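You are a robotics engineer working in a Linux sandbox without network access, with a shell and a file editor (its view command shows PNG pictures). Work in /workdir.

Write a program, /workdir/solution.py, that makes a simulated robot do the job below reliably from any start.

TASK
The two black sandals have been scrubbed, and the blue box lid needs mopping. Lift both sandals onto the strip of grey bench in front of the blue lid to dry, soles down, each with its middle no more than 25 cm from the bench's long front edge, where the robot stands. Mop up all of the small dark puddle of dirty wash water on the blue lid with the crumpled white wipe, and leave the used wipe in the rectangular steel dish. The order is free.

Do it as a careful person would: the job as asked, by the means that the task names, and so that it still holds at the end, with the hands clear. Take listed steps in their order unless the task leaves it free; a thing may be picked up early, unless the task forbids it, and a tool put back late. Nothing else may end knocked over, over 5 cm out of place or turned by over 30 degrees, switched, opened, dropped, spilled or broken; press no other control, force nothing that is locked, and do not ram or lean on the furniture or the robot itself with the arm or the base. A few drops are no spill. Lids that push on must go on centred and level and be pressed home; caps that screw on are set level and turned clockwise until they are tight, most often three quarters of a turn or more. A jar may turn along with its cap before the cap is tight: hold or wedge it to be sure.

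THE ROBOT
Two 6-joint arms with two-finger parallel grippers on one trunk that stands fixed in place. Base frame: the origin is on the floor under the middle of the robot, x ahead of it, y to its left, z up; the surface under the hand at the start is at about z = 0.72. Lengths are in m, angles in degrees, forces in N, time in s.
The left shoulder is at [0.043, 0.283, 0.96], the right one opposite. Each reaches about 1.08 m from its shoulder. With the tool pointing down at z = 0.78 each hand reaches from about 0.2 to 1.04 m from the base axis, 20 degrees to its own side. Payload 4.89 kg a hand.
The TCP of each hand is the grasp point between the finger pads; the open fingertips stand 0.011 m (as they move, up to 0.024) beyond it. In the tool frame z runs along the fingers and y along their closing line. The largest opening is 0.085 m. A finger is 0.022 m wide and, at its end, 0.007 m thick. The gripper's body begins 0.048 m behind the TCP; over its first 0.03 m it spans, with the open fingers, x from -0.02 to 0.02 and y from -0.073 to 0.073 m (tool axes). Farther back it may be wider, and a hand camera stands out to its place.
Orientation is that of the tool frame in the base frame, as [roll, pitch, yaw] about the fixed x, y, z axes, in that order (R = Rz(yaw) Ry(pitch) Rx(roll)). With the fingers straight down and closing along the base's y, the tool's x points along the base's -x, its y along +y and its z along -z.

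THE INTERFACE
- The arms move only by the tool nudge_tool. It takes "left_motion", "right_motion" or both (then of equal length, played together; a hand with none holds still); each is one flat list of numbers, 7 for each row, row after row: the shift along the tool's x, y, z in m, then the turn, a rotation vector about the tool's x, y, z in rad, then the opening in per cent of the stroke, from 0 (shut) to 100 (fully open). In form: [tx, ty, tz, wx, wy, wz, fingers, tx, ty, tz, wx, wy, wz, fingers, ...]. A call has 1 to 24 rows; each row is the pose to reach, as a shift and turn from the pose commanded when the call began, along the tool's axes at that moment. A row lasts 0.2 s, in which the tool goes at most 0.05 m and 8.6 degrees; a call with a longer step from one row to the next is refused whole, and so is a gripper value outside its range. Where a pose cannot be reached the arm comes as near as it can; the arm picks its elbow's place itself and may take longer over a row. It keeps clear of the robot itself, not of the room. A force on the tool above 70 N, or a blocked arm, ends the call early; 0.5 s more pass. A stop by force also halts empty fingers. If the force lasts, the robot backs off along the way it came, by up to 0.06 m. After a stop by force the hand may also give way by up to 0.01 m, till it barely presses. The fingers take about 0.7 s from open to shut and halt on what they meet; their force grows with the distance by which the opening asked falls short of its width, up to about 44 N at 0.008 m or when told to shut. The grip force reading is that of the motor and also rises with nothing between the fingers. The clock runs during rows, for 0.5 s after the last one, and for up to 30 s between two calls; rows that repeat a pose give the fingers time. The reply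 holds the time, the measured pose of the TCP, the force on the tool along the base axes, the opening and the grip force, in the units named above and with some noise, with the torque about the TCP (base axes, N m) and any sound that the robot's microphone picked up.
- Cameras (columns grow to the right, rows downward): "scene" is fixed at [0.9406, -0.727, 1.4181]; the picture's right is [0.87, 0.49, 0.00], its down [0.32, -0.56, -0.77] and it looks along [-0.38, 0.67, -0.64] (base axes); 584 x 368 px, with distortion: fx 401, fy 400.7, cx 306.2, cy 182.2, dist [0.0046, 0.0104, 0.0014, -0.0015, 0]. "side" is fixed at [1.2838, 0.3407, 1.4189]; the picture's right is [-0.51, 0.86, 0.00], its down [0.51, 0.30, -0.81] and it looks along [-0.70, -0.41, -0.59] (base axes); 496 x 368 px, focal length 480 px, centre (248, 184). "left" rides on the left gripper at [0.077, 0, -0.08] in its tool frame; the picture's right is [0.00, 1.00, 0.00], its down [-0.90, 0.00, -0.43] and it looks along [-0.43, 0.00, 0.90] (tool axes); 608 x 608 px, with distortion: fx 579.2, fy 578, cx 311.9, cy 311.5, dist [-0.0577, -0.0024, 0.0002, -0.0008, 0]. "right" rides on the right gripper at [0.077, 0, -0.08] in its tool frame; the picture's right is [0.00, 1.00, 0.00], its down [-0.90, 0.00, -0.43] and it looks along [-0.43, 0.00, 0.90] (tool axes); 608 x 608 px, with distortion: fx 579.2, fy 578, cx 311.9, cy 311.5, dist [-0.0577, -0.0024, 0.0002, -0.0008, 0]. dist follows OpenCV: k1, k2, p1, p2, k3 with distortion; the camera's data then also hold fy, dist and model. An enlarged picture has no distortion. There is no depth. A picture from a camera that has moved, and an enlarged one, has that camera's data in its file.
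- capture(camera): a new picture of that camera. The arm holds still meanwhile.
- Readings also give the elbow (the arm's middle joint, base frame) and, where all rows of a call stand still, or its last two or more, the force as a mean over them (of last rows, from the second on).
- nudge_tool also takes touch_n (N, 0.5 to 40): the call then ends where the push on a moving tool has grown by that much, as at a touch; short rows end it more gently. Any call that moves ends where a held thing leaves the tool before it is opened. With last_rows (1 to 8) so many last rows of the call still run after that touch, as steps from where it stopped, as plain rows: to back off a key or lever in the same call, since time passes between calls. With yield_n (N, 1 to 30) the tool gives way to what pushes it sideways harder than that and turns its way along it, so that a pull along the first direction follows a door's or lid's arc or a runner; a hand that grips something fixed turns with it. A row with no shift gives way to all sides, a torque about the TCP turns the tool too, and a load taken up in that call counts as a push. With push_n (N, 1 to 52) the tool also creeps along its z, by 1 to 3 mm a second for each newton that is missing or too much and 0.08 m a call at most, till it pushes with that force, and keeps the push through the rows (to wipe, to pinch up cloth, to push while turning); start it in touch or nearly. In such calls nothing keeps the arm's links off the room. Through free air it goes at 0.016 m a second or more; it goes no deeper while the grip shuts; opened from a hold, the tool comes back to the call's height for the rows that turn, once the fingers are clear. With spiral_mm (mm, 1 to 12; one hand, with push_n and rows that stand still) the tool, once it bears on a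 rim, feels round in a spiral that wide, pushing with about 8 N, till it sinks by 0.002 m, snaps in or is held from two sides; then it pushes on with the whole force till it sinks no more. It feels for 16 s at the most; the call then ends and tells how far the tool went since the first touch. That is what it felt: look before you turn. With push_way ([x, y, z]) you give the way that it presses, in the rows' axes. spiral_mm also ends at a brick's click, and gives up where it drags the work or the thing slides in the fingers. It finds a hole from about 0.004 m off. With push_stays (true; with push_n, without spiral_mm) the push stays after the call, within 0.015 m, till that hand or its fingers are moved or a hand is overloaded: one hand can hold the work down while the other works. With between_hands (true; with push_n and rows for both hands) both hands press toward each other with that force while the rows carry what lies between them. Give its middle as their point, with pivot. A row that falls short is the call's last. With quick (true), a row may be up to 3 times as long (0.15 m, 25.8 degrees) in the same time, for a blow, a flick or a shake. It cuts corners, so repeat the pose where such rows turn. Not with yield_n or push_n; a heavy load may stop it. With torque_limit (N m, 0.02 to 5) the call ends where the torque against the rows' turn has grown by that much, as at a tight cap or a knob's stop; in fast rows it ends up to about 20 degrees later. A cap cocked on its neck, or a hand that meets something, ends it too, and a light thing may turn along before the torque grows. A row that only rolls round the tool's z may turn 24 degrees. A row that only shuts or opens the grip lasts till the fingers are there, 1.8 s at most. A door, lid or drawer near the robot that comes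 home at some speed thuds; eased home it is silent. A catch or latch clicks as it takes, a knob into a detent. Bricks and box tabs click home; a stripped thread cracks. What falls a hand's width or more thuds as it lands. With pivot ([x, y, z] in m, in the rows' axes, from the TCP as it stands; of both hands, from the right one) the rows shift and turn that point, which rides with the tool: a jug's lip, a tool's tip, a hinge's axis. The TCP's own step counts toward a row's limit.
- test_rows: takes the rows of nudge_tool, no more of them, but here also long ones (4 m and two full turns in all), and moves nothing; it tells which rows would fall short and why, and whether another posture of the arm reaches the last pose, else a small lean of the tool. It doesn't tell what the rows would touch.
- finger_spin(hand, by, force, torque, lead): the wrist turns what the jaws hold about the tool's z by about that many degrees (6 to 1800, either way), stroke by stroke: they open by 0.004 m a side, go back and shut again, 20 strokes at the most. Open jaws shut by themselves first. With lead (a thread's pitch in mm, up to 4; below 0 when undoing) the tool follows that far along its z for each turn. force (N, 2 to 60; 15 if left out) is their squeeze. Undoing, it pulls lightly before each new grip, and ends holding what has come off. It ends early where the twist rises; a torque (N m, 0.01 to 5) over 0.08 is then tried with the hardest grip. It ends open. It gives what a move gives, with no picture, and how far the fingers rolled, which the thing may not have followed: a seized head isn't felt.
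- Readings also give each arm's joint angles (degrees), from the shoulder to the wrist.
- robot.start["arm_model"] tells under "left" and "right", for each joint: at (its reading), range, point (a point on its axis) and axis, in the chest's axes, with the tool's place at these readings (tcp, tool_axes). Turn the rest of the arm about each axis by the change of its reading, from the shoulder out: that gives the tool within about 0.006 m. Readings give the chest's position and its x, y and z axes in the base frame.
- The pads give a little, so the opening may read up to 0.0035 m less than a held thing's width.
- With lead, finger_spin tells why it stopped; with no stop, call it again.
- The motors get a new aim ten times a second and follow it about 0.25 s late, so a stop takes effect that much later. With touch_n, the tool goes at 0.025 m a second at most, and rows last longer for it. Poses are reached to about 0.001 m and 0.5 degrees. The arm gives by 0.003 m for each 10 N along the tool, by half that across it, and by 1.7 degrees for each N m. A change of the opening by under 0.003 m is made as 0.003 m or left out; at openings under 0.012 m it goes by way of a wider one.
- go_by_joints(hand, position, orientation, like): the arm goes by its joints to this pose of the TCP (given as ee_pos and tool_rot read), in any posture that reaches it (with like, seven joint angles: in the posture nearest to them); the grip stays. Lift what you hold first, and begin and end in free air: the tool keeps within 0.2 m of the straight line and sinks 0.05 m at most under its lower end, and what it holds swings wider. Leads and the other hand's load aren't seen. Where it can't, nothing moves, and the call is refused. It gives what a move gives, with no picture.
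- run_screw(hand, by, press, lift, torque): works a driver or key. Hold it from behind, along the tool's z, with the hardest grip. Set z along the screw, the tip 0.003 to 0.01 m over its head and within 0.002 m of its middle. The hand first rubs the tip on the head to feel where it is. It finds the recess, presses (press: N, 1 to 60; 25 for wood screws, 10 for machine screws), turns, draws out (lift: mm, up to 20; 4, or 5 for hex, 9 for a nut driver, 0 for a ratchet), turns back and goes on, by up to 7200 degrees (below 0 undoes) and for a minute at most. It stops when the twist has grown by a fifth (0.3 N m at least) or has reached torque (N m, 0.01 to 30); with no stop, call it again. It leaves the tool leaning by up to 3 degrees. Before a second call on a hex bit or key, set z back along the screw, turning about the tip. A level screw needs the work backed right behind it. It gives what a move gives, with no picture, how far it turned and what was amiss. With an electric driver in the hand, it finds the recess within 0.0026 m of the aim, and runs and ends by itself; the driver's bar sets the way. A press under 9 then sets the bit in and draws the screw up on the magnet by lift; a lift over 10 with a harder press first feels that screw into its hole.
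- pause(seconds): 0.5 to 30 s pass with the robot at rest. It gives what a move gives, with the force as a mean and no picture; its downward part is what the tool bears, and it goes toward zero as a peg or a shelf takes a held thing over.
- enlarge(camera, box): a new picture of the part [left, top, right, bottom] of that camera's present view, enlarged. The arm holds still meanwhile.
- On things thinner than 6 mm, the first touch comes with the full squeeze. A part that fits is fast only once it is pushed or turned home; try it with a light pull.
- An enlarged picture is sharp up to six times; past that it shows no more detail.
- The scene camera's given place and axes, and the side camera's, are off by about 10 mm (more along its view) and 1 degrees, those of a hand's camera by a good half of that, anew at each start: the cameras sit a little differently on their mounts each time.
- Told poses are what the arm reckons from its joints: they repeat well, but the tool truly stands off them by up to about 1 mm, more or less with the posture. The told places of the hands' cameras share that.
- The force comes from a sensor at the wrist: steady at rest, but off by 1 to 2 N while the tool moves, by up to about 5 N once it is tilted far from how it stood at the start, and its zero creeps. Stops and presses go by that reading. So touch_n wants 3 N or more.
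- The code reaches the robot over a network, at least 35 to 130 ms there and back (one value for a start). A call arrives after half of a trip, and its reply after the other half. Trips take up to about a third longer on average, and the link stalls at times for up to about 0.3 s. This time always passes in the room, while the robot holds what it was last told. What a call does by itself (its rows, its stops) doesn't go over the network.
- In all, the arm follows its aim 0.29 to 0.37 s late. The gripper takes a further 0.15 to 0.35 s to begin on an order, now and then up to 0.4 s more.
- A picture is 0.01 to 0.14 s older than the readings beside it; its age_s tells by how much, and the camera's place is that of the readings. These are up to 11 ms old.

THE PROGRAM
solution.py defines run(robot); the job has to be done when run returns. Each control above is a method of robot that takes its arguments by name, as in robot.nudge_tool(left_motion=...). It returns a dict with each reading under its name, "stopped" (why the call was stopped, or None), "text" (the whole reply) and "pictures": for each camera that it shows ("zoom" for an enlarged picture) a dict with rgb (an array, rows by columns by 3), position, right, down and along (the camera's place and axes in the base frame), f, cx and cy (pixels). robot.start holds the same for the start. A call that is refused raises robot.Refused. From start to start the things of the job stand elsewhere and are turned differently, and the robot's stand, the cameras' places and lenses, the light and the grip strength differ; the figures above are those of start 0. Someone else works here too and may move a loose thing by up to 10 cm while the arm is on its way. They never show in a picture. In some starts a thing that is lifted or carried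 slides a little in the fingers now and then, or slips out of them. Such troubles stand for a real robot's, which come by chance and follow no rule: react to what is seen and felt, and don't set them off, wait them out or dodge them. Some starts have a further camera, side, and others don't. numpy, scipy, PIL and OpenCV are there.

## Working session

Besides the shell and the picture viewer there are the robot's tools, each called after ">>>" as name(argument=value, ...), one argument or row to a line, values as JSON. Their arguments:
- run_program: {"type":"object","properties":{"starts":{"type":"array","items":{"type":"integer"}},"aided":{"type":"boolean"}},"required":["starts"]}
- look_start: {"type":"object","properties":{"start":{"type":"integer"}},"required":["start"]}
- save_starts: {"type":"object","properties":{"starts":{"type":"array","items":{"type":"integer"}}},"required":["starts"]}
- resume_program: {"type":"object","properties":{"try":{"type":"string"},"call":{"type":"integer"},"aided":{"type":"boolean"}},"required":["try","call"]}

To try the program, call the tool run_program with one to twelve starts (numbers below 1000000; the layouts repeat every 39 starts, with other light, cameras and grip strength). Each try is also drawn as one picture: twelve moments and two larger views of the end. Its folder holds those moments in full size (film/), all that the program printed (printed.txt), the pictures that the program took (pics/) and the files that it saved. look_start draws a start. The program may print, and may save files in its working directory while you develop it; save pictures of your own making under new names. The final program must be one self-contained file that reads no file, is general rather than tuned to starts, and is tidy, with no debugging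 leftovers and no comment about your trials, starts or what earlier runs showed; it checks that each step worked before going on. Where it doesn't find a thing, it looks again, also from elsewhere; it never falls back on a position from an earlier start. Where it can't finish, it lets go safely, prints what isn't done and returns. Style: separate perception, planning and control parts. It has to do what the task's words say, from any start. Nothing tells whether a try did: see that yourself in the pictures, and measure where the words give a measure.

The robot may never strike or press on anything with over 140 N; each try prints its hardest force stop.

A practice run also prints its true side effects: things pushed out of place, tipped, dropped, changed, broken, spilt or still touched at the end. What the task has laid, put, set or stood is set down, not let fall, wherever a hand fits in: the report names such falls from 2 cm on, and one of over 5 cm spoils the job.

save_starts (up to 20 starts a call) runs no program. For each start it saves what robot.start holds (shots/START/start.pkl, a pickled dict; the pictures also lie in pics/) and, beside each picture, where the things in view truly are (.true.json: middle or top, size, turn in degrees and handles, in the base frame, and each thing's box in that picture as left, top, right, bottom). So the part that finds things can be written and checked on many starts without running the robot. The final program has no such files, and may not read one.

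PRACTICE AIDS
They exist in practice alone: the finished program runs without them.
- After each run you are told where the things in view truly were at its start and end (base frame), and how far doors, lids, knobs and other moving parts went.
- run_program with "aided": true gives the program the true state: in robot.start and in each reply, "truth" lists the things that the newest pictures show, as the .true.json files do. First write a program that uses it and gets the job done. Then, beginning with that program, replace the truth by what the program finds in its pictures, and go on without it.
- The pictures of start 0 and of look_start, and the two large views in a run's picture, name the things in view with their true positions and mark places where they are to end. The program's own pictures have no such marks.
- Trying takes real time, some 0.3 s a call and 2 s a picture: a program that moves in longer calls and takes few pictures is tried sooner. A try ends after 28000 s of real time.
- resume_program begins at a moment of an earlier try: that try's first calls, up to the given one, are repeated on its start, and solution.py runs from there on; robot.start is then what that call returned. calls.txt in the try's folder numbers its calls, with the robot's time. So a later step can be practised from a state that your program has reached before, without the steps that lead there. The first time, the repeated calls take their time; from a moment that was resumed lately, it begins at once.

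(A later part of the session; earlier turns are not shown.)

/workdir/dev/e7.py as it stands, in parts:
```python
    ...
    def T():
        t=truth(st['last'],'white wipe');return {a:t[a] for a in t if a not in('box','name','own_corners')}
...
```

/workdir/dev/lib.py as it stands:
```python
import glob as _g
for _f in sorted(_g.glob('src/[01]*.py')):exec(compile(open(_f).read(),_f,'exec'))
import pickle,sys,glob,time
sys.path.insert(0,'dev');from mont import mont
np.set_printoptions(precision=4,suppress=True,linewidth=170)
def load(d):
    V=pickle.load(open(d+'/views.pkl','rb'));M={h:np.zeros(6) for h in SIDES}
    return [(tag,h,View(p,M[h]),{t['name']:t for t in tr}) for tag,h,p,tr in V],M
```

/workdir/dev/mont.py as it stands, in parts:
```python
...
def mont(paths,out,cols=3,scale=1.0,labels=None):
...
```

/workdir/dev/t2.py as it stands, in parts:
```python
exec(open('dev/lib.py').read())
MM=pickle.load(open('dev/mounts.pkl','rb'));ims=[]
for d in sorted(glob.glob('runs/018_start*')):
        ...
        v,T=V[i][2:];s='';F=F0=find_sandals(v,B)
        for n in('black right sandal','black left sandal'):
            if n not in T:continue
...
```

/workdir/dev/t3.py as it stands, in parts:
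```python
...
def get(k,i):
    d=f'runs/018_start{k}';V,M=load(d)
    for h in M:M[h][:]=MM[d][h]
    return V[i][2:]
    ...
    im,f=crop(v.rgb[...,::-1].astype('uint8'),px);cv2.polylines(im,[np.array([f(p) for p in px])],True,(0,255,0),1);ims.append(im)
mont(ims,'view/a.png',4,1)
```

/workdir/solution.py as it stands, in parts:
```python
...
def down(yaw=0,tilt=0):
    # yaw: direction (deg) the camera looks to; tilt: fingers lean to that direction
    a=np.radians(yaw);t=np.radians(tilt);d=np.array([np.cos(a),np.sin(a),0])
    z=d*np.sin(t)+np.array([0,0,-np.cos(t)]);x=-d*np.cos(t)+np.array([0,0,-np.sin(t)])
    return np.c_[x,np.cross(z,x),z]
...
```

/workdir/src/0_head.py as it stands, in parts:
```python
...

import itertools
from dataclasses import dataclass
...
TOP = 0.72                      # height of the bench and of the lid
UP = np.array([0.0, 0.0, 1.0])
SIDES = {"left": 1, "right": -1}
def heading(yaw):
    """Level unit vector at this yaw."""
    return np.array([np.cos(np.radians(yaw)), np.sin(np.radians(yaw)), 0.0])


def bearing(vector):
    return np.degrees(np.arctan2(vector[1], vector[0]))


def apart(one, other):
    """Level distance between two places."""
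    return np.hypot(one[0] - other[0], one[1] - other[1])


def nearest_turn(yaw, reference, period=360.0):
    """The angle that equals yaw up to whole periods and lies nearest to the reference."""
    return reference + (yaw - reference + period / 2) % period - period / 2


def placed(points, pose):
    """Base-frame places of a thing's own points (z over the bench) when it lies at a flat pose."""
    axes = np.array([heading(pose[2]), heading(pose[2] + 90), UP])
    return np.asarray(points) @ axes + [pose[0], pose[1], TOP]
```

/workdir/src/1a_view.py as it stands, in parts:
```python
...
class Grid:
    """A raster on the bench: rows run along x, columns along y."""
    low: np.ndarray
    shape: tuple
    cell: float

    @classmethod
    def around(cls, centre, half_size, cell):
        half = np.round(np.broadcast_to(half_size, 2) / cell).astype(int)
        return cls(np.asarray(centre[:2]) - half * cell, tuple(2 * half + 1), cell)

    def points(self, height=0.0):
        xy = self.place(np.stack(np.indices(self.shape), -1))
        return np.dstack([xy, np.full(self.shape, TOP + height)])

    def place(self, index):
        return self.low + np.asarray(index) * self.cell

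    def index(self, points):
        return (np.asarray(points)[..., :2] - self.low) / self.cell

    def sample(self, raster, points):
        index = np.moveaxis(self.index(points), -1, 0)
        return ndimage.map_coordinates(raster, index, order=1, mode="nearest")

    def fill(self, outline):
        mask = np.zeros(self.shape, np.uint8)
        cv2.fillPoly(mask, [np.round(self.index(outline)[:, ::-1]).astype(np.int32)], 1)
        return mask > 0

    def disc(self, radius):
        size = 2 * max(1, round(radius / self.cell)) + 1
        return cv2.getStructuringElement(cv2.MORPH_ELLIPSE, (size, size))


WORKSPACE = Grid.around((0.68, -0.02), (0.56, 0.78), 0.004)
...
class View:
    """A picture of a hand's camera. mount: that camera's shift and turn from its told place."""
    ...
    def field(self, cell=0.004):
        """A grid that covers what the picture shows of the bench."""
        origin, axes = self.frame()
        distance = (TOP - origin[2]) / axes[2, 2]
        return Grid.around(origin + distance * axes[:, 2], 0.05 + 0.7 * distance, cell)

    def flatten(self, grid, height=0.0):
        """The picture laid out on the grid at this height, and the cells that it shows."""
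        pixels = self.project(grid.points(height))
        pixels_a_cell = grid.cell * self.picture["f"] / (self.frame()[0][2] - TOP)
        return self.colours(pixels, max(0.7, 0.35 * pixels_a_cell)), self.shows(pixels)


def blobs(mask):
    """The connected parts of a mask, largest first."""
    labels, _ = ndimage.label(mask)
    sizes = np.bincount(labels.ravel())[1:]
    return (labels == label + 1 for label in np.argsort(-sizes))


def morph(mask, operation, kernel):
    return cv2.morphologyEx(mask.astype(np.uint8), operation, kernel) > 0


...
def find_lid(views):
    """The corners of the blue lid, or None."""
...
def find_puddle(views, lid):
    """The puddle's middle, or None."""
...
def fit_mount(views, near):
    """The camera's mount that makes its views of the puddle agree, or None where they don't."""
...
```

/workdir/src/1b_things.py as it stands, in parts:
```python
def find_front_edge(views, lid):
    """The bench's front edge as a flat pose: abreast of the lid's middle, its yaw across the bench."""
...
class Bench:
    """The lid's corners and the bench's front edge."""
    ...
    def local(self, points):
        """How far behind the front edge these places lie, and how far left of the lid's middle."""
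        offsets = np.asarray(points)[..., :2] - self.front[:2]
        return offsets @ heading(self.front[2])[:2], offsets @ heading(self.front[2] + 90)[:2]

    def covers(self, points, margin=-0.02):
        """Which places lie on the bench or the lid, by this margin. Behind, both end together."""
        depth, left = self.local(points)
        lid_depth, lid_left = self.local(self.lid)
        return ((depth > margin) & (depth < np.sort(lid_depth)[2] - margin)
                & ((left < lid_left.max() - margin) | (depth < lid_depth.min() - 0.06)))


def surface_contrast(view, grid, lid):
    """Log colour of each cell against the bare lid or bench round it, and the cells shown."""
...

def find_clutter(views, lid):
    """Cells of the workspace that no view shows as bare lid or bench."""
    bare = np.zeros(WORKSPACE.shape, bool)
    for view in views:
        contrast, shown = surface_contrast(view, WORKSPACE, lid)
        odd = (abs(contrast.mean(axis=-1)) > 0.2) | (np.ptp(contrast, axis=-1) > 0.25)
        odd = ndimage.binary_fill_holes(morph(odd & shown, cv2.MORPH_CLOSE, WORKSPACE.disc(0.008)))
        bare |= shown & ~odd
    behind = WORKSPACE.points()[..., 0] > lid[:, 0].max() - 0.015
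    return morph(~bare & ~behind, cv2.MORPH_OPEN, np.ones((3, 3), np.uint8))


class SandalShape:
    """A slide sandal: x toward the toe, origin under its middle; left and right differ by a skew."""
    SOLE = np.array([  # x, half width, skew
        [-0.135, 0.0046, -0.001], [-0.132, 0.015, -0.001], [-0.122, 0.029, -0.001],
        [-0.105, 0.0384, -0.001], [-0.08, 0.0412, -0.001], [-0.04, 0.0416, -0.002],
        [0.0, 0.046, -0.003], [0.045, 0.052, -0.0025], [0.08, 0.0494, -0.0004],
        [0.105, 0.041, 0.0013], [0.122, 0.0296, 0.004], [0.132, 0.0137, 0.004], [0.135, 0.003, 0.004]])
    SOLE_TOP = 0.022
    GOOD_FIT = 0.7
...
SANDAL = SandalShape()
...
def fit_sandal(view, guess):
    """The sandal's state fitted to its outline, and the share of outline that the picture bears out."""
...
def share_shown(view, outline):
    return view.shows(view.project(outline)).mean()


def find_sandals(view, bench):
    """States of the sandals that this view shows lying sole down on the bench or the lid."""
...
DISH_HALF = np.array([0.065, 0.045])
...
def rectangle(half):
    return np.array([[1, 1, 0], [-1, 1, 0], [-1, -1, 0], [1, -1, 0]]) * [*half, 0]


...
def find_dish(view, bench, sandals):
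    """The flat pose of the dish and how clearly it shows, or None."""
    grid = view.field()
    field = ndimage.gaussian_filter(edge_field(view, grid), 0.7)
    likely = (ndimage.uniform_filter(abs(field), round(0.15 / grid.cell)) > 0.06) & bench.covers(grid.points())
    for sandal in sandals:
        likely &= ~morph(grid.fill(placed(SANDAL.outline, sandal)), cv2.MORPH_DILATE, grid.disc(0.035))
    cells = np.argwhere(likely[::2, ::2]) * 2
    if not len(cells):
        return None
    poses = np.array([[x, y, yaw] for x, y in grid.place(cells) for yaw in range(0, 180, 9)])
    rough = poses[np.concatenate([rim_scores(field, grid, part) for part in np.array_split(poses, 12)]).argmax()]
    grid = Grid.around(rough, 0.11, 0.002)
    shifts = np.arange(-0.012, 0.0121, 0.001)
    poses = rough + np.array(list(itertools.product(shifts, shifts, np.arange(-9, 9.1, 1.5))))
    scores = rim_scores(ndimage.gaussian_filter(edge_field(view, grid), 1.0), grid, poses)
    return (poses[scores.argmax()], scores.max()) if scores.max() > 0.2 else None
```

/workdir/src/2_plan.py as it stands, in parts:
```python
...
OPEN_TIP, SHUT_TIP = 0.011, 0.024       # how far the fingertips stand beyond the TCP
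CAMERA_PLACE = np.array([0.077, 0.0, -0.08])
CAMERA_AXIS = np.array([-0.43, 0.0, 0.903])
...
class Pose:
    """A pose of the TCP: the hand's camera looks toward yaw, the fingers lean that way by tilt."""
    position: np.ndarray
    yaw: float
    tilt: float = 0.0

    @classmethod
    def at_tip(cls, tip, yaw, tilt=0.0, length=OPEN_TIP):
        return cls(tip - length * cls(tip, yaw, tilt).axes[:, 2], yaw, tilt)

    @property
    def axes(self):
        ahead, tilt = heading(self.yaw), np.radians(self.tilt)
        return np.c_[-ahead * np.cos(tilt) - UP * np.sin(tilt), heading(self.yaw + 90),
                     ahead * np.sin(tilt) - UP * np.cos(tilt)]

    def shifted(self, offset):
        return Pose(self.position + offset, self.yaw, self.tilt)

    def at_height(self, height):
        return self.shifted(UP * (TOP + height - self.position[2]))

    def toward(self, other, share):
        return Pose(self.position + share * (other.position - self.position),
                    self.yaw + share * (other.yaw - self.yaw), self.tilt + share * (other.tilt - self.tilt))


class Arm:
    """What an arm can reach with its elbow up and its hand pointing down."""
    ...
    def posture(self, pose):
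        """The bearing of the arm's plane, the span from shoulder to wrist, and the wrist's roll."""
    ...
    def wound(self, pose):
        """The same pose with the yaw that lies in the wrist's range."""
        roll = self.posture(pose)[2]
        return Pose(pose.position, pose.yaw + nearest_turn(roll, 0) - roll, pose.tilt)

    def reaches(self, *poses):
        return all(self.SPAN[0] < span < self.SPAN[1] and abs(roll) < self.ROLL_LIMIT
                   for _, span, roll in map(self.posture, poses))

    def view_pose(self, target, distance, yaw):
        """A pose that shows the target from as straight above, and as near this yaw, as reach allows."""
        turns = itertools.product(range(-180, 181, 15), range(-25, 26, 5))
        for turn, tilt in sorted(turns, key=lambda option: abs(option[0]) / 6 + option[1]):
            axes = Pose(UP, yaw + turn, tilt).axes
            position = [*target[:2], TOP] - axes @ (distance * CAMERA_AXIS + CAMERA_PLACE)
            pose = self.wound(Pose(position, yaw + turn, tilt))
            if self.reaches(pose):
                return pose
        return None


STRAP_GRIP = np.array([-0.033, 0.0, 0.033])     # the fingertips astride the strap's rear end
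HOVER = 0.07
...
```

```bash
cd /workdir && python3 - <<'E'
p='src/1b_things.py';s=open(p).read()
a=s.index('def find_clutter');b=s.index('class SandalShape')
s=s[:a]+'''def covered(contrast, shown, grid):
    """Cells where something lies on the lid or the bench."""
    odd = (abs(contrast.mean(axis=-1)) > 0.2) | (np.ptp(contrast, axis=-1) > 0.25)
    return ndimage.binary_fill_holes(morph(odd & shown, cv2.MORPH_CLOSE, grid.disc(0.008)))


def find_clutter(views, bench):
    """Cells of the workspace that are covered in every view that shows them."""
    seen, bare = np.zeros((2, *WORKSPACE.shape), bool)
    for view in views:
        contrast, shown = surface_contrast(view, WORKSPACE, bench.lid)
        seen |= shown
        bare |= shown & ~covered(contrast, shown, WORKSPACE)
    clutter = seen & ~bare & bench.covers(WORKSPACE.points(), 0.02)
    return morph(clutter, cv2.MORPH_OPEN, WORKSPACE.disc(0.004))


'''+s[b:]
s=s.replace('''        likely &= ~morph(grid.fill(placed(SANDAL.outline, sandal)), cv2.MORPH_DILATE, grid.disc(0.035))''','''        likely &= ~grid.fill(placed(SANDAL.outline, sandal), 0.035)''')
s+='''

def find_wipes(view, bench, outlines):
    """Flat pose, pale area and wholeness of each pale thing of a wipe's size outside these outlines."""
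    grid = view.field()
    contrast, shown = surface_contrast(view, grid, bench.lid)
    image, _ = view.flatten(grid)
    usable = shown & bench.covers(grid.points(), 0.01)
    for outline in outlines:
        usable &= ~grid.fill(outline, 0.012)
    pale = (contrast[..., 0] > 0.17) & (np.ptp(np.log(image + 10), axis=-1) < 0.4)
    things = morph(covered(contrast, usable, grid) | (pale & usable), cv2.MORPH_OPEN, grid.disc(0.008))
    found = []
    for thing in itertools.islice(blobs(things), 6):
        area = (thing & pale).sum() * grid.cell ** 2
        if area > 0.002 and thing.sum() * grid.cell ** 2 < 0.035:
            places = grid.place(np.argwhere(thing))
            long_axis = np.linalg.eigh(np.cov(places.T))[1][:, 1]
            whole = shown[ndimage.binary_dilation(thing, iterations=2)].all()
            found.append((np.r_[places.mean(axis=0), bearing(long_axis)], area, whole))
    return found
'''
open(p,'w').write(s)
p='src/1a_view.py';s=open(p).read()
s=s.replace('''    def fill(self, outline):''','''    def fill(self, outline, margin=0.0):''').replace('''        return mask > 0

''','''        return (cv2.dilate(mask, self.disc(margin)) if margin else mask) > 0

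''')
open(p,'w').write(s)
p='src/2_plan.py';s=open(p).read()
s=s.replace('''    def view_pose(self, target, distance, yaw):''','''    def drawn_in(self, pose):
        """The pose, moved level toward the shoulder till it is in reach."""
        inward = heading(bearing(self.shoulder - pose.position))
        options = (self.wound(pose.shifted(inward * step)) for step in np.arange(0, 0.2, 0.01))
        return next((option for option in options if self.posture(option)[1] < self.SPAN[1]), pose)

    def view_pose(self, target, distance, yaw):''')
s=s.replace('''            axes = Pose(UP, yaw + turn, tilt).axes
            position = [*target[:2], TOP] - axes @ (distance * CAMERA_AXIS + CAMERA_PLACE)
            pose = self.wound(Pose(position, yaw + turn, tilt))
            if self.reaches(pose):
                return pose
        return None
''','''            pose = self.wound(Pose.looking_at(target, distance, yaw + turn, tilt))
            if self.reaches(pose):
                return pose
        return self.drawn_in(Pose.looking_at(target, distance, bearing(target[:2] - self.shoulder[:2]), 10))
''')
s=s.replace('''    @property
    def axes(self):''','''    @classmethod
    def looking_at(cls, target, distance, yaw, tilt):
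        offset = cls(UP, yaw, tilt).axes @ (distance * CAMERA_AXIS + CAMERA_PLACE)
        return cls([*target[:2], TOP] - offset, yaw, tilt)

    @property
    def axes(self):''')
a=s.index('STRAP_GRIP =')
s=s[:a]+'''class Room:
    """How much room the things leave at each place of the workspace."""

    def __init__(self, clutter, outlines):
        taken = clutter | np.any([WORKSPACE.fill(outline) for outline in outlines], axis=0)
        self.room = (ndimage.distance_transform_edt(~taken) - ndimage.distance_transform_edt(taken)) * WORKSPACE.cell

    def at(self, points):
        return WORKSPACE.sample(self.room, points)

    def crowding(self, sandals, wanted):
        """For a sandal at each flat pose: 0 with the wanted room all round, about 1 where it touches."""
        body = np.r_[SANDAL.outline[::3], SANDAL.outline[::9] * 0.5]
        lack = np.maximum(1 - self.at([placed(body, sandal) for sandal in sandals]) / wanted, 0) ** 2
        return 0.5 * lack.max(axis=1) + 2 * lack.mean(axis=1)


STRAP_GRIP = np.array([-0.033, 0.0, 0.033])     # the fingertips astride the strap's rear end
FOOTBED_ENDS = (-0.095, 0.106)
HOVER = 0.07
CARRY_LIFT = 0.03
GOAL_DEPTH = 0.17
STRIP_DEPTHS = (0.08, 0.225)


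def on_strip(bench, sandal):
    depth, left = bench.local(sandal)
    return STRIP_DEPTHS[0] < depth < STRIP_DEPTHS[1] and abs(left) < bench.local(bench.lid)[1].max() - 0.03


@dataclass(frozen=True)
class StrapGrasp:
    """A way to hold a sandal. turn: the hand's yaw less the sandal's, a multiple of 180."""
    hand: str
    turn: float
    tilt: float

    def pose(self, sandal, tip=STRAP_GRIP):
        skew = [0.0, -0.002 * sandal[3], 0.0]
        return Pose.at_tip(placed(np.add(tip, skew), sandal), sandal[2] + self.turn, self.tilt)


def plan_grasp(sandal, bench):
    """The most upright grasp that an arm can make well within its reach, or None."""
    if not bench.covers(placed(STRAP_GRIP, sandal), 0.035):
        return None
    options = []
    for (hand, arm), turn, tilt in itertools.product(ARMS.items(), (0, 180), range(-10, 11, 2)):
        pose = arm.wound(StrapGrasp(hand, turn, tilt).pose(sandal))
        if arm.reaches(pose, pose.shifted(UP * HOVER)):
            _, span, roll = arm.posture(pose)
            cost = abs(tilt) + turn / 30 + 20 * span + abs(roll) / 30
            options.append((cost, StrapGrasp(hand, pose.yaw - sandal[2], tilt)))
    return min(options, key=lambda option: option[0])[1] if options else None


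def plan_goal(sandal, grasp, bench, room):
    """A roomy place on the strip before the lid, best with the sandal square to the bench, or None."""
    arm = ARMS[grasp.hand]
    half = bench.local(bench.lid)[1].max() - 0.08
    goals = [np.r_[placed([GOAL_DEPTH, left, 0], bench.front)[:2], yaw, sandal[3]]
             for left in np.arange(-half, half, 0.02)
             for yaw in nearest_turn(bench.front[2], sandal[2], 180) + np.arange(-180, 181, 15)]
    goals = np.array([goal for goal in goals if arm.reaches(grasp.pose(goal))])
    if not len(goals):
        return None
    costs = (10 * room.crowding(goals, 0.02) + 2 * room.crowding(goals, 0.07)
             + 3 * abs(bench.local(goals)[1] - 0.11 * arm.side)
             + 0.5 * abs(np.sin(np.radians(goals[:, 2] - bench.front[2]))) + abs(goals[:, 2] - sandal[2]) / 200)
    goal = goals[costs.argmin()]
    return goal if room.crowding([goal], 0.02)[0] < 0.5 else None


def plan_route(sandal, goal, grasp, bench, room):
    """The sandal's states on a way to the goal that keeps over the bench and clear of things, or None."""
    aside = np.r_[heading(bearing(goal - sandal) + 90), 0.0]
    routes = []
    for share, offset, turned in itertools.product((0.2, 0.4, 0.6, 0.8), np.arange(-0.2, 0.21, 0.04), (0, 0.5, 1)):
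        via = sandal + (goal - sandal) * [share, share, turned, 0] + offset * aside
        route = np.r_[np.linspace(sandal, via, 10), np.linspace(via, goal, 10)[1:]]
        steps = np.linalg.norm(np.diff(route, axis=0) * [1, 1, 0.002, 0], axis=1)
        if bench.covers(via, 0.05):
            routes.append((steps @ (1 + 20 * room.crowding(route[1:], 0.04)), route))
    for _, route in sorted(routes, key=lambda option: option[0]):
        if ARMS[grasp.hand].reaches(*(grasp.pose(state).shifted(UP * CARRY_LIFT) for state in route)):
            return route[[0, 9, 18]]
    return None


def towed(sandal, end, shift):
    """The state of a sandal that trails after a point of its footbed which is drawn along."""
    state = sandal.copy()
    point = placed([end, 0, 0], sandal)[:2]
    for _ in range(10):
        point = point + shift[:2] / 10
        state[2] = nearest_turn(bearing((point - state[:2]) * np.sign(end)), state[2])
        state[:2] = point - end * heading(state[2])[:2]
    return state


def plan_tow(sandal, bench, room):
    """Hand, pose on the footbed and shift that draw a sandal to where it can be grasped, or None."""
    options = []
    for (hand, arm), end in itertools.product(ARMS.items(), FOOTBED_ENDS):
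        tip = placed([end, 0, SANDAL.SOLE_TOP], sandal)
        outward = bearing(tip - arm.shoulder)
        presses = (Pose.at_tip(tip, outward, tilt, SHUT_TIP) for tilt in range(0, 31, 5))
        press = next((pose for pose in presses if arm.reaches(pose, pose.shifted(UP * HOVER))), None)
        if press is None or not bench.covers(tip, 0.02):
            continue
        for swing, length in itertools.product(range(-60, 61, 15), (0.06, 0.09, 0.12, 0.15)):
            shift = -length * heading(outward + swing)
            if (tip[:2] - sandal[:2]) @ shift[:2] < -0.2 * abs(end) * length:
                continue
            outcomes = [sandal + [*shift, 0], towed(sandal, end, shift)]
            passed = np.concatenate([np.linspace(sandal, state, 5)[1:] for state in outcomes])
            cost = 20 * room.crowding(passed, 0.04).mean() + 10 * length + press.tilt / 20 + abs(swing) / 100
            for state in outcomes:
                grasp = plan_grasp(state, bench)
                cost += 3 if grasp is None else abs(grasp.tilt) / 10
            options.append((cost, hand, press, shift))
    return min(options, key=lambda option: option[0])[1:] if options else None
'''
s=s.replace('''class Room:''','''ARMS = {hand: Arm(side) for hand, side in SIDES.items()}


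class Room:''')
open(p,'w').write(s)
E
cat > src/3a_hand.py <<'E'


# ------------------------------------------------------------------------------------------------
# Control
# ------------------------------------------------------------------------------------------------

FREE_HEIGHT = 0.135     # a TCP this high over the bench has its fingers above all things
ROW_TURN = 7.0


class Trouble(Exception):
    """A step did not work out."""


class Hand:
    """One arm with its gripper and camera."""

    def __init__(self, robot, name):
        self.robot, self.name, self.arm = robot, name, ARMS[name]
        self.reply = robot.start
        self.opening = 100.0
        self.mount = np.zeros(6)

    def reading(self, what):
        return np.asarray(self.reply[f"{self.name}_{what}"])

    @property
    def width(self):
        return float(self.reading("gripper_width"))

    @property
    def axes(self):
        return Rotation.from_euler("xyz", self.reading("tool_rot"), degrees=True).as_matrix()

    @property
    def pose(self):
        _, y, z = self.axes.T
        yaw = bearing(y) - 90
        tilt = np.degrees(np.arctan2(z @ heading(yaw), -z[2]))
        return self.arm.wound(Pose(self.reading("ee_pos"), yaw, tilt))

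    def send(self, rows, **options):
        """Play rows of shift and turn; False where the robot stopped them."""
        motion = [float(value) for row in rows for value in (*row, self.opening)]
        self.reply = self.robot.nudge_tool(**{f"{self.name}_motion": motion}, **options)
        return not self.reply["stopped"]

    def follow(self, *path, step=0.045, **options):
        """Go through the poses in straight lines; False where the robot stopped on the way."""
        for _ in range(12):
            start, axes = self.pose, self.axes
            poses = []
            for begin, end in zip((start, *path), path):
                count = math.ceil(max(np.linalg.norm(end.position - begin.position) / step,
                                      (abs(end.yaw - begin.yaw) + abs(end.tilt - begin.tilt)) / ROW_TURN, 1))
                poses += [begin.toward(end, (index + 1) / count) for index in range(count)]
            rows = [np.r_[(pose.position - start.position) @ axes,
                          Rotation.from_matrix(axes.T @ pose.axes).as_rotvec()] for pose in poses[:24]]
            lead = math.ceil(np.degrees(np.linalg.norm(rows[0][3:])) / (ROW_TURN + 1)) - 1
            rows = [rows[0] * (index + 1) / (lead + 1) for index in range(lead)] + rows
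            if not self.send(rows[:24], **options):
                return False
            path = poses[24 - max(lead, 0):]
            if not path:
                return True
        return False

    def fly(self, goal, height=FREE_HEIGHT):
        """Go to a pose by way of the free air over the things."""
        goal = self.arm.wound(goal)
        rises = [self.arm.drawn_in(pose.at_height(height)) for pose in (self.pose, goal)
                 if pose.position[2] < TOP + height - 0.002]
        if not self.follow(*rises, goal):
            raise Trouble(f"the {self.name} hand was stopped on its way")

    def check_at(self, goal, tolerance=0.006):
        if np.linalg.norm(self.pose.position - goal.position) > tolerance:
            self.follow(self.arm.wound(goal))
        if np.linalg.norm(self.pose.position - goal.position) > tolerance:
            raise Trouble(f"the {self.name} hand did not reach its aim")

    def grip(self, opening, **options):
        self.opening = opening
        for _ in range(3):
            if self.send(np.zeros((2, 6)), **options):
                return

    def capture(self):
        self.reply = self.robot.capture(camera=self.name)
        return View(self.reply["pictures"][self.name], self.mount)

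    def rest(self):
        if np.linalg.norm(self.pose.position - self.arm.rest.position) > 0.05:
            self.fly(self.arm.rest)
E
cat > src/3b_scene.py <<'E'


class Scene:
    """What the hands' cameras have shown of the bench, kept up to date by looking again."""
    SURVEY = {"left": [(0.42, 0.42), (0.42, 0.1), (0.8, 0.4), (0.85, 0.08)],
              "right": [(0.42, -0.2), (0.48, -0.48), (0.8, -0.45), (0.86, -0.15)]}
    CALIBRATION = [  # aim beside the puddle, distance, yaw of the left hand, tilt
        ((0, 0), 0.45, -150, -25), ((0, 0), 0.24, -150, -10), ((0, 0), 0.26, -90, 10),
        ((0.04, 0.04), 0.26, -30, -20), ((-0.03, -0.03), 0.28, 30, 5), ((0, 0), 0.4, 30, -5)]

    def __init__(self, robot):
        self.hands = {name: Hand(robot, name) for name in SIDES}
        self.bench = self.clutter = self.puddle = self.dish = self.wipe = None
        self.sandals = []
        self.surveys = 0

    def take(self, name):
        """The hand of this name, with the other one out of its way."""
        for hand in self.hands.values():
            if hand.name != name:
                hand.rest()
        return self.hands[name]

    def nearest_hand(self, place):
        return self.take(min(ARMS, key=lambda name: apart(ARMS[name].shoulder, place)))

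    def look(self, hand, target, distance, yaw):
        hand.fly(hand.arm.view_pose(np.asarray(target), distance, yaw))
        return hand.capture()

    def survey(self):
        """Look over the whole bench, each time from other sides, and find all things anew."""
        views = []
        swing = (0, 50, -50)[self.surveys % 3]
        self.surveys += 1
        for name, targets in self.SURVEY.items():
            hand = self.take(name)
            views += [self.look(hand, target, 0.55, swing - hand.arm.side * 120 * (target[0] > 0.7))
                      for target in targets]
        self.find_bench(views)
        self.puddle = self.puddle if self.puddle is not None else find_puddle(views, self.bench.lid)
        for name in reversed(SIDES):
            if self.puddle is not None and not self.hands[name].mount.any():
                self.calibrate(self.take(name))
        self.find_bench(views)
        self.find_things(views)

    def find_bench(self, views):
        lid = find_lid(views)
        front = None if lid is None else find_front_edge(views, lid)
        if front is not None:
            self.bench = Bench(lid, front)
        if self.bench is None:
            raise Trouble("the blue lid and the bench's front edge were not found")

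    def calibrate(self, hand):
        """Learn how the hand's camera sits on its mount from views of the puddle."""
        views = []
        for aside, distance, yaw, tilt in self.CALIBRATION:
            pose = Pose.looking_at(self.puddle + aside, distance, yaw * hand.arm.side, tilt)
            hand.fly(hand.arm.drawn_in(pose))
            views.append(hand.capture())
        mount = fit_mount(views, self.puddle)
        if mount is not None:
            hand.mount[:] = mount

    def find_things(self, views):
        self.sandals = []
        self.clutter = find_clutter(views, self.bench)
        for view in views:
            self.note_sandals(find_sandals(view, self.bench))
        dishes = [dish for view in views if (dish := find_dish(view, self.bench, self.sandals))]
        self.dish = max(dishes, key=lambda dish: dish[1])[0] if dishes else None
        wipes = [wipe for view in views for wipe in find_wipes(view, self.bench, self.outlines())]
        self.wipe = max(wipes, key=lambda wipe: wipe[1])[0] if wipes else None

    def note_sandals(self, seen):
        for sandal in seen:
            self.sandals = [known for known in self.sandals if apart(known, sandal) > 0.085] + [sandal]
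            self.clutter &= ~WORKSPACE.fill(placed(SANDAL.outline, sandal), 0.03)

    def outlines(self, but=None):
        """The outlines of the sandals and the dish."""
        outlines = [placed(SANDAL.outline, sandal) for sandal in self.sandals if sandal is not but]
        return outlines + ([] if self.dish is None else [placed(rectangle(DISH_HALF), self.dish)])

    def room_for(self, sandal):
        puddle = [] if self.puddle is None else [placed(rectangle((0.025, 0.025)), [*self.puddle, 0])]
        return Room(self.clutter, self.outlines(but=sandal) + puddle)

    def inspect_sandal(self, guess):
        """Look from above for the sandal last known at this state; its state now, or None."""
        self.sandals = [known for known in self.sandals if known is not guess]
        others = list(self.sandals)
        for distance, turn in ((0.42, 0), (0.55, 90), (0.45, 180), (0.55, -90)):
            hand = self.nearest_hand(guess)
            view = self.look(hand, guess, distance, nearest_turn(guess[2], hand.pose.yaw, 180) + turn)
            seen = find_sandals(view, self.bench)
            seen = [sandal for sandal in seen if all(apart(sandal, other) > 0.03 for other in others)]
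            if seen:
                guess = min(seen, key=lambda sandal: apart(sandal, guess))
                if share_shown(view, placed(SANDAL.outline, guess)) > 0.9:
                    self.note_sandals([guess])
                    return guess
        return None
E
cat > src/3c_sandals.py <<'E'


STRAP_WIDTHS = (0.045, 0.079)


def dry_sandals(scene):
    """Bring both sandals onto the strip; True once both have been seen lying there."""
    for _ in range(10):
        try:
            waiting = [sandal for sandal in scene.sandals if not on_strip(scene.bench, sandal)]
            if waiting:
                advance_sandal(scene, min(waiting, key=lambda sandal: sandal[0]))
            elif len(scene.sandals) < 2:
                scene.survey()
            else:
                return True
        except Trouble as trouble:
            print(f"Trying again: {trouble}.")
    return sum(on_strip(scene.bench, sandal) for sandal in scene.sandals) >= 2


def advance_sandal(scene, guess):
    """Lift a sandal onto the strip, or first draw it into reach, and see where it then lies."""
    sandal = scene.inspect_sandal(guess)
    if sandal is None or on_strip(scene.bench, sandal):
        return
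    room = scene.room_for(sandal)
    grasp = plan_grasp(sandal, scene.bench)
    expected = tow_sandal(scene, sandal, room) if grasp is None else lift_sandal(scene, sandal, grasp, room)
    sandal[:] = expected
    scene.inspect_sandal(sandal)


def confirm_sandal(hand, sandal):
    """A last look before the hand goes down."""
    state, quality = fit_sandal(hand.capture(), sandal)
    if quality < SANDAL.GOOD_FIT or apart(state, sandal) > 0.012 or abs(state[2] - sandal[2]) > 6:
        raise Trouble("the sandal is no longer where it was seen")
    return state


def tow_sandal(scene, sandal, room):
    """Draw a sandal nearer with the fingertips on its footbed; where it should lie afterwards."""
    plan = plan_tow(sandal, scene.bench, room)
    if plan is None:
        raise Trouble("a sandal lies out of reach")
    name, press, shift = plan
    hand = scene.take(name)
    hand.fly(press.shifted(UP * HOVER))
    hand.check_at(press.shifted(UP * HOVER))
    confirm_sandal(hand, sandal)
    hand.grip(0)
    hand.follow(press.shifted(-UP * 0.008), step=0.01, touch_n=4)
    on_footbed = abs(hand.pose.position[2] - press.position[2]) < 0.007
    if on_footbed:
        hand.follow(hand.pose.shifted(shift), step=0.012, push_n=5, push_way=list(-UP @ hand.axes))
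    hand.follow(hand.pose.shifted(UP * HOVER))
    hand.grip(100)
    return sandal + [*shift, 0] if on_footbed else sandal


def lift_sandal(scene, sandal, grasp, room):
    """Carry a sandal to the strip, low over the bench; where it should lie afterwards."""
    goal = plan_goal(sandal, grasp, scene.bench, room)
    route = None if goal is None else plan_route(sandal, goal, grasp, scene.bench, room)
    if route is None:
        raise Trouble("there is no free way to the strip")
    hand = scene.take(grasp.hand)
    hover = grasp.pose(sandal).shifted(UP * HOVER)
    hand.fly(hover)
    hand.check_at(hover)
    confirm_sandal(hand, sandal)
    hand.follow(hover.shifted(-UP * 0.03))
    hand.follow(grasp.pose(sandal), step=0.01, touch_n=35)
    if hand.pose.position[2] > grasp.pose(sandal).position[2] + 0.014:
        hand.follow(hover)
        raise Trouble("the fingers did not get round the strap")
    hand.grip(0)
    for leg, (state, step) in enumerate(zip(route, (0.01, 0.025, 0.025))):
        if not holds_sandal(hand) or not hand.follow(grasp.pose(state).shifted(UP * CARRY_LIFT), step=step):
            break
    pose = hand.pose
    state = np.r_[0, 0, pose.yaw - grasp.turn, sandal[3]]
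    state[:2] = (pose.position - grasp.pose(state).position)[:2]
    if holds_sandal(hand):
        set_down_sandal(hand, state, grasp)
    else:
        print("The sandal slipped out of the fingers.")
        hand.grip(100)
    return state


def holds_sandal(hand):
    return STRAP_WIDTHS[0] < hand.width < STRAP_WIDTHS[1]


def set_down_sandal(hand, state, grasp):
    """The strap is wider than the open jaws, so they slide off it down and toward the heel."""
    hand.follow(grasp.pose(state).shifted(UP * 0.002), step=0.008, touch_n=20)
    hand.grip(100)
    upright = StrapGrasp(grasp.hand, grasp.turn, 0.0)
    if not hand.arm.reaches(upright.pose(state)):
        upright = grasp
    hand.follow(upright.pose(state), upright.pose(state, (-0.058, 0, 0.008)), upright.pose(state, (-0.074, 0, 0.008)),
                step=0.006, touch_n=35)
    hand.follow(hand.pose.shifted(UP * 0.1), step=0.025)
E
cat > src/9_run.py <<'E'


def run(robot):
    scene = Scene(robot)
    scene.survey()
    print(dry_sandals(scene))
    for hand in scene.hands.values():
        hand.rest()
E
sed -i 's/^import itertools$/import itertools\nimport math/' src/0_head.py
cat > dev/hook.py <<'E'


# ---- development hook (not part of the final program) ----
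import builtins, pickle, time, traceback
np.set_printoptions(precision=4, suppress=True, linewidth=200)
_log = open("log.txt", "w"); _S = {"clock": 0, "truth": {}, "views": [], "last": None}
def L(*a): builtins.print("%6.1f" % _S["clock"], *a, file=_log, flush=True)
def print(*a): L("PRINT", *a); builtins.print(*a)
class _Robot:
    def __init__(s, r): s.r = r; s.start = r.start; s.Refused = r.Refused; s.n = 0
    def __getattr__(s, name):
        def call(**k):
            r = getattr(s.r, name)(**k); s.n += 1
            _S["clock"] = r.get("clock", _S["clock"]); _S["last"] = r
            for t in r.get("truth") or []: _S["truth"][t["name"]] = t
            if name == "capture":
                import sys
                f = sys._getframe(); tags = []
                while f: tags.append(f.f_code.co_name); f = f.f_back
                pic = dict(r["pictures"][k["camera"]]); pic["rgb"] = cv2.imencode(".png", pic["rgb"])[1]
                _S["views"].append(("/".join(tags[2:5]), k["camera"], pic, r.get("truth") or []))
            if name == "nudge_tool":
                h = "left" if "left_motion" in k else "right"
                o = {a: b for a, b in k.items() if "motion" not in a and a != "push_way"}
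                if r["stopped"] or r[h + "_ee_pos"][2] < .80:
                    L("   #%d" % s.n, h, r[h + "_ee_pos"], "F", r[h + "_wrist_force"], "w", r[h + "_gripper_width"], r[h + "_finger_force"], o or "", (r["stopped"] or "")[:110])
            return r
        return call
def _brief(v):
    if isinstance(v, (tuple, list)): return [_brief(x) for x in v]
    return v
def _err(state, names):
    ts = [_S["truth"][n] for n in names if n in _S["truth"]]
    if state is None or not ts: return ""
    t = min(ts, key=lambda t: apart(t["centre"], state))
    return "ERR %s dyaw %.1f tilt %s z %s" % (np.round((state[:2] - t["centre"][:2]) * 1e3, 1), nearest_turn(state[2] - t.get("yaw", 0), 0, 360 if len(names) > 1 else 180), t.get("tilt"), t["centre"][2])
_SN = ["black left sandal", "black right sandal"]
def _wrap(owner, name, names=None):
    f = owner[name] if isinstance(owner, dict) else getattr(owner, name)
    def g(*a, **k):
        t = time.process_time(); v = f(*a, **k)
        L(name, str(_brief(v)).replace("\n", "").replace("array", ""), _err(v, names) if names else "", "cpu %.1f" % (time.process_time() - t))
        return v
    owner.__setitem__(name, g) if isinstance(owner, dict) else setattr(owner, name, g)
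for _n in ("fit_mount", "plan_goal", "plan_route", "plan_tow", "tow_sandal", "lift_sandal"): _wrap(globals(), _n)
_wrap(globals(), "confirm_sandal", _SN); _wrap(Scene, "inspect_sandal", _SN)
_ft = Scene.find_things
def _find_things(s, views):
    _ft(s, views); _S["scene"] = s
    L("things", s.bench.front, s.puddle, [_err(x, _SN) for x in s.sandals], "dish", _err(s.dish, ["steel dish for used swabs"]), "wipe", s.wipe, _err(s.wipe, ["white wipe"]))
Scene.find_things = _find_things
_run = run
def run(robot):
    try: _run(_Robot(robot))
    except Exception: L(traceback.format_exc()); raise
    finally:
        s = _S.get("scene")
        pickle.dump((_S["views"], s and {h: s.hands[h].mount for h in SIDES}, s and (s.bench.lid, s.bench.front, s.clutter), _S.get("extra")), open("views2.pkl", "wb")); L("end")
E
cat > dev/build.sh <<'E'
#!/bin/sh
# usage: dev/build.sh [extra files appended after the sources]
cat src/*.py "$@" > solution.py && python3 -c "import ast;ast.parse(open('solution.py').read())" && wc -l solution.py
E
chmod +x dev/build.sh
cat > dev/x1.py <<'E'


def run(robot):
    scene = Scene(robot)
    scene.survey()
    print(dry_sandals(scene))
    for thing in (scene.dish, scene.wipe):
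        if thing is not None:
            hand = scene.nearest_hand(thing)
            scene.look(hand, thing, 0.33, hand.pose.yaw)
    for hand in scene.hands.values():
        hand.rest()
E
dev/build.sh dev/x1.py dev/hook.py
cat > dev/t4.py <<'E'
import glob as _g
for _f in sorted(_g.glob('src/[012]*.py')):exec(compile(open(_f).read(),_f,'exec'))
exec(open('dev/lib.py').read().split('\n',2)[2])
MM=pickle.load(open('dev/mounts.pkl','rb'));ims=[]
for k in (0,3,17,25):
    d=f'runs/018_start{k}';V,M=load(d)
    for h in M:M[h][:]=MM[d][h]
    S=[v for tag,h,v,t in V if tag=='survey']+[V[2][2],V[10][2]];T={}
    for v in V:
        for n in v[3]:T.setdefault(n,v[3][n])
    lid=find_lid(S);B=Bench(lid,find_front_edge(S,lid));cl=find_clutter(S,B)
    sd=[np.r_[T[n]['centre'][:2],T[n]['yaw'],hd] for n,hd in(('black left sandal',-1),('black right sandal',1))]
    for s in sd:cl&=~WORKSPACE.fill(placed(SANDAL.outline,s),.03)
    print(k,[w for v in S for w in find_wipes(v,B,[placed(SANDAL.outline,s) for s in sd])])
    im=cv2.cvtColor((cl*255).astype('uint8'),cv2.COLOR_GRAY2BGR)
    def draw(s,c):cv2.polylines(im,[np.round(WORKSPACE.index(placed(SANDAL.outline,s))[:,::-1]).astype('int32')],True,c)
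    for i in (1,0):
        s=sd[i];room=Room(cl,[placed(SANDAL.outline,sd[1-i])]);t0=time.time();g=plan_grasp(s,B);draw(s,(0,0,255))
        if g is None:
            p=plan_tow(s,B,room);print(' tow',p,time.time()-t0);s=s+[*p[2],0];draw(s,(255,0,255));g=plan_grasp(s,B)
        if g is None:continue
        goal=plan_goal(s,g,B,room);r=plan_route(s,goal,g,B,room);print(' ',g,goal,r[1],time.time()-t0);sd[i]=goal;draw(r[1],(0,255,255));draw(goal,(0,255,0))
    ims.append(im)
mont(ims,'view/a.png',4,1.2)
E
python3 dev/t4.py
```

```text
1140 solution.py
0 [(array([  0.9047,   0.3559, 117.3791]), np.float64(0.011744), np.True_), (array([  0.6238,   0.1411, 118.1043]), np.float64(0.002208), np.False_), (array([  0.3639,  -0.2426, 130.6706]), np.float64(0.0063679999999999995), np.True_), (array([ 0.7587, -0.4036, 81.0288]), np.float64(0.012752), np.True_), (array([ 0.7575, -0.4045, 88.6534]), np.float64(0.01184), np.False_), (array([  0.8707,   0.0691, 170.9483]), np.float64(0.00624), np.False_), (array([   0.8796,    0.0878, -177.8232]), np.float64(0.010976), np.False_)]
  StrapGrasp(hand='left', turn=np.float64(0.0), tilt=0) [  0.408    0.2675 150.       1.    ] [  0.6077   0.311  150.       1.    ] 0.11426234245300293
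  StrapGrasp(hand='right', turn=np.float64(0.0), tilt=-6) [  0.408    0.0475 180.      -1.    ] [  0.4844  -0.0578 176.5     -1.    ] 0.11509561538696289
3 [(array([   0.5059,   -0.1778, -170.3146]), np.float64(0.00432), np.False_), (array([  0.7926,  -0.3442, 157.6429]), np.float64(0.005136), np.False_), (array([ 0.8057, -0.3051, 86.0602]), np.float64(0.013007999999999999), np.True_), (array([  0.8949,   0.1719, 167.8588]), np.float64(0.00488), np.False_), (array([  0.9193,   0.1811, 179.4787]), np.float64(0.01104), np.False_)]
  StrapGrasp(hand='left', turn=np.float64(0.0), tilt=0) [  0.458   0.368 165.      1.   ] [  0.5196   0.3562 165.       1.    ] 0.11552739143371582
 tow ('left', Pose(position=array([0.9109, 0.0333, 0.7656]), yaw=np.float64(-24.441328719550565), tilt=10), array([-0.1158,  0.0953, -0.    ])) 0.9298479557037354
  StrapGrasp(hand='left', turn=np.float64(0.0), tilt=-4) [  0.458   0.168 150.     -1.   ] [  0.7594  -0.0082 139.      -1.    ] 1.0656344890594482
17 [(array([ 0.6462,  0.1694, 99.5894]), np.float64(0.00424), np.False_), (array([  0.5081,  -0.2665, 135.9066]), np.float64(0.002768), np.True_), (array([  0.7521,  -0.3272, 154.8555]), np.float64(0.008816), np.False_), (array([ 0.7536, -0.3045, 86.2884]), np.float64(0.013007999999999999), np.True_), (array([  0.8725,   0.1732, 157.9872]), np.float64(0.009104), np.False_), (array([   0.8874,    0.1836, -176.4562]), np.float64(0.01136), np.False_)]
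  StrapGrasp(hand='left', turn=np.float64(1.4210854715202004e-14), tilt=0) [   0.408    0.352 -150.       1.   ] [  0.53     0.2607 -92.       1.    ] 0.1043851375579834
 tow ('left', Pose(position=array([0.8616, 0.0547, 0.766 ]), yaw=np.float64(-24.498550279957335), tilt=0), array([-0.1194, -0.0115, -0.    ])) 1.3743176460266113
  StrapGrasp(hand='right', turn=np.float64(0.0), tilt=0) [  0.408   0.132 180.     -1.   ] [  0.434   -0.0129 119.      -1.    ] 1.5038230419158936
25 [(array([  0.9073,   0.3878, 125.4907]), np.float64(0.012608), np.True_), (array([  0.6372,   0.1435, 109.9913]), np.float64(0.004144), np.False_), (array([ 0.927 ,  0.1855, 80.0248]), np.float64(0.00464), np.False_), (array([  0.4417,  -0.2949, 153.4024]), np.float64(0.002704), np.True_), (array([ 0.7548, -0.3643, 91.6926]), np.float64(0.011744), np.False_), (array([ 0.756 , -0.3539, 87.098 ]), np.float64(0.012655999999999999), np.True_), (array([  0.8494,   0.1214, 167.9087]), np.float64(0.006016), np.False_), (array([  0.8676,   0.1308, 178.7115]), np.float64(0.01168), np.False_)]
  StrapGrasp(hand='left', turn=np.float64(0.0), tilt=0) [  0.41   0.3  165.     1.  ] [  0.5377   0.3232 165.       1.    ] 0.1104285717010498
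 tow ('right', Pose(position=array([ 0.946 , -0.1696,  0.7659]), yaw=np.float64(15.78335110958675), tilt=5), array([-0.0147, -0.0582, -0.    ])) 1.0969469547271729
  StrapGrasp(hand='right', turn=np.float64(0.0), tilt=2) [ 0.41  0.08  0.   -1.  ] [ 0.4545 -0.1107  0.     -1.    ] 1.2159149646759033
```

View /workdir/view/a.png

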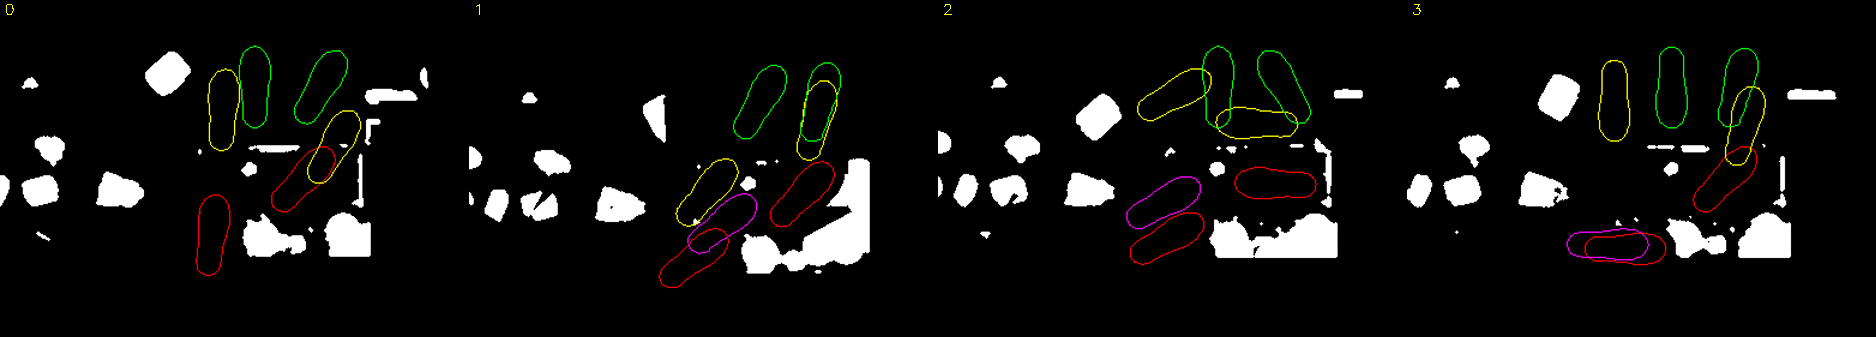

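```bash
cd /workdir && sed -i 's/        wipes = \[wipe for view in views for wipe in find_wipes(view, self.bench, self.outlines())\]/        wipes = [wipe for view in views for wipe in find_wipes(view, self.bench, self.outlines() + [self.bench.lid])]/' src/3b_scene.py && dev/build.sh dev/x1.py dev/hook.py
```

```text
1140 solution.py
```

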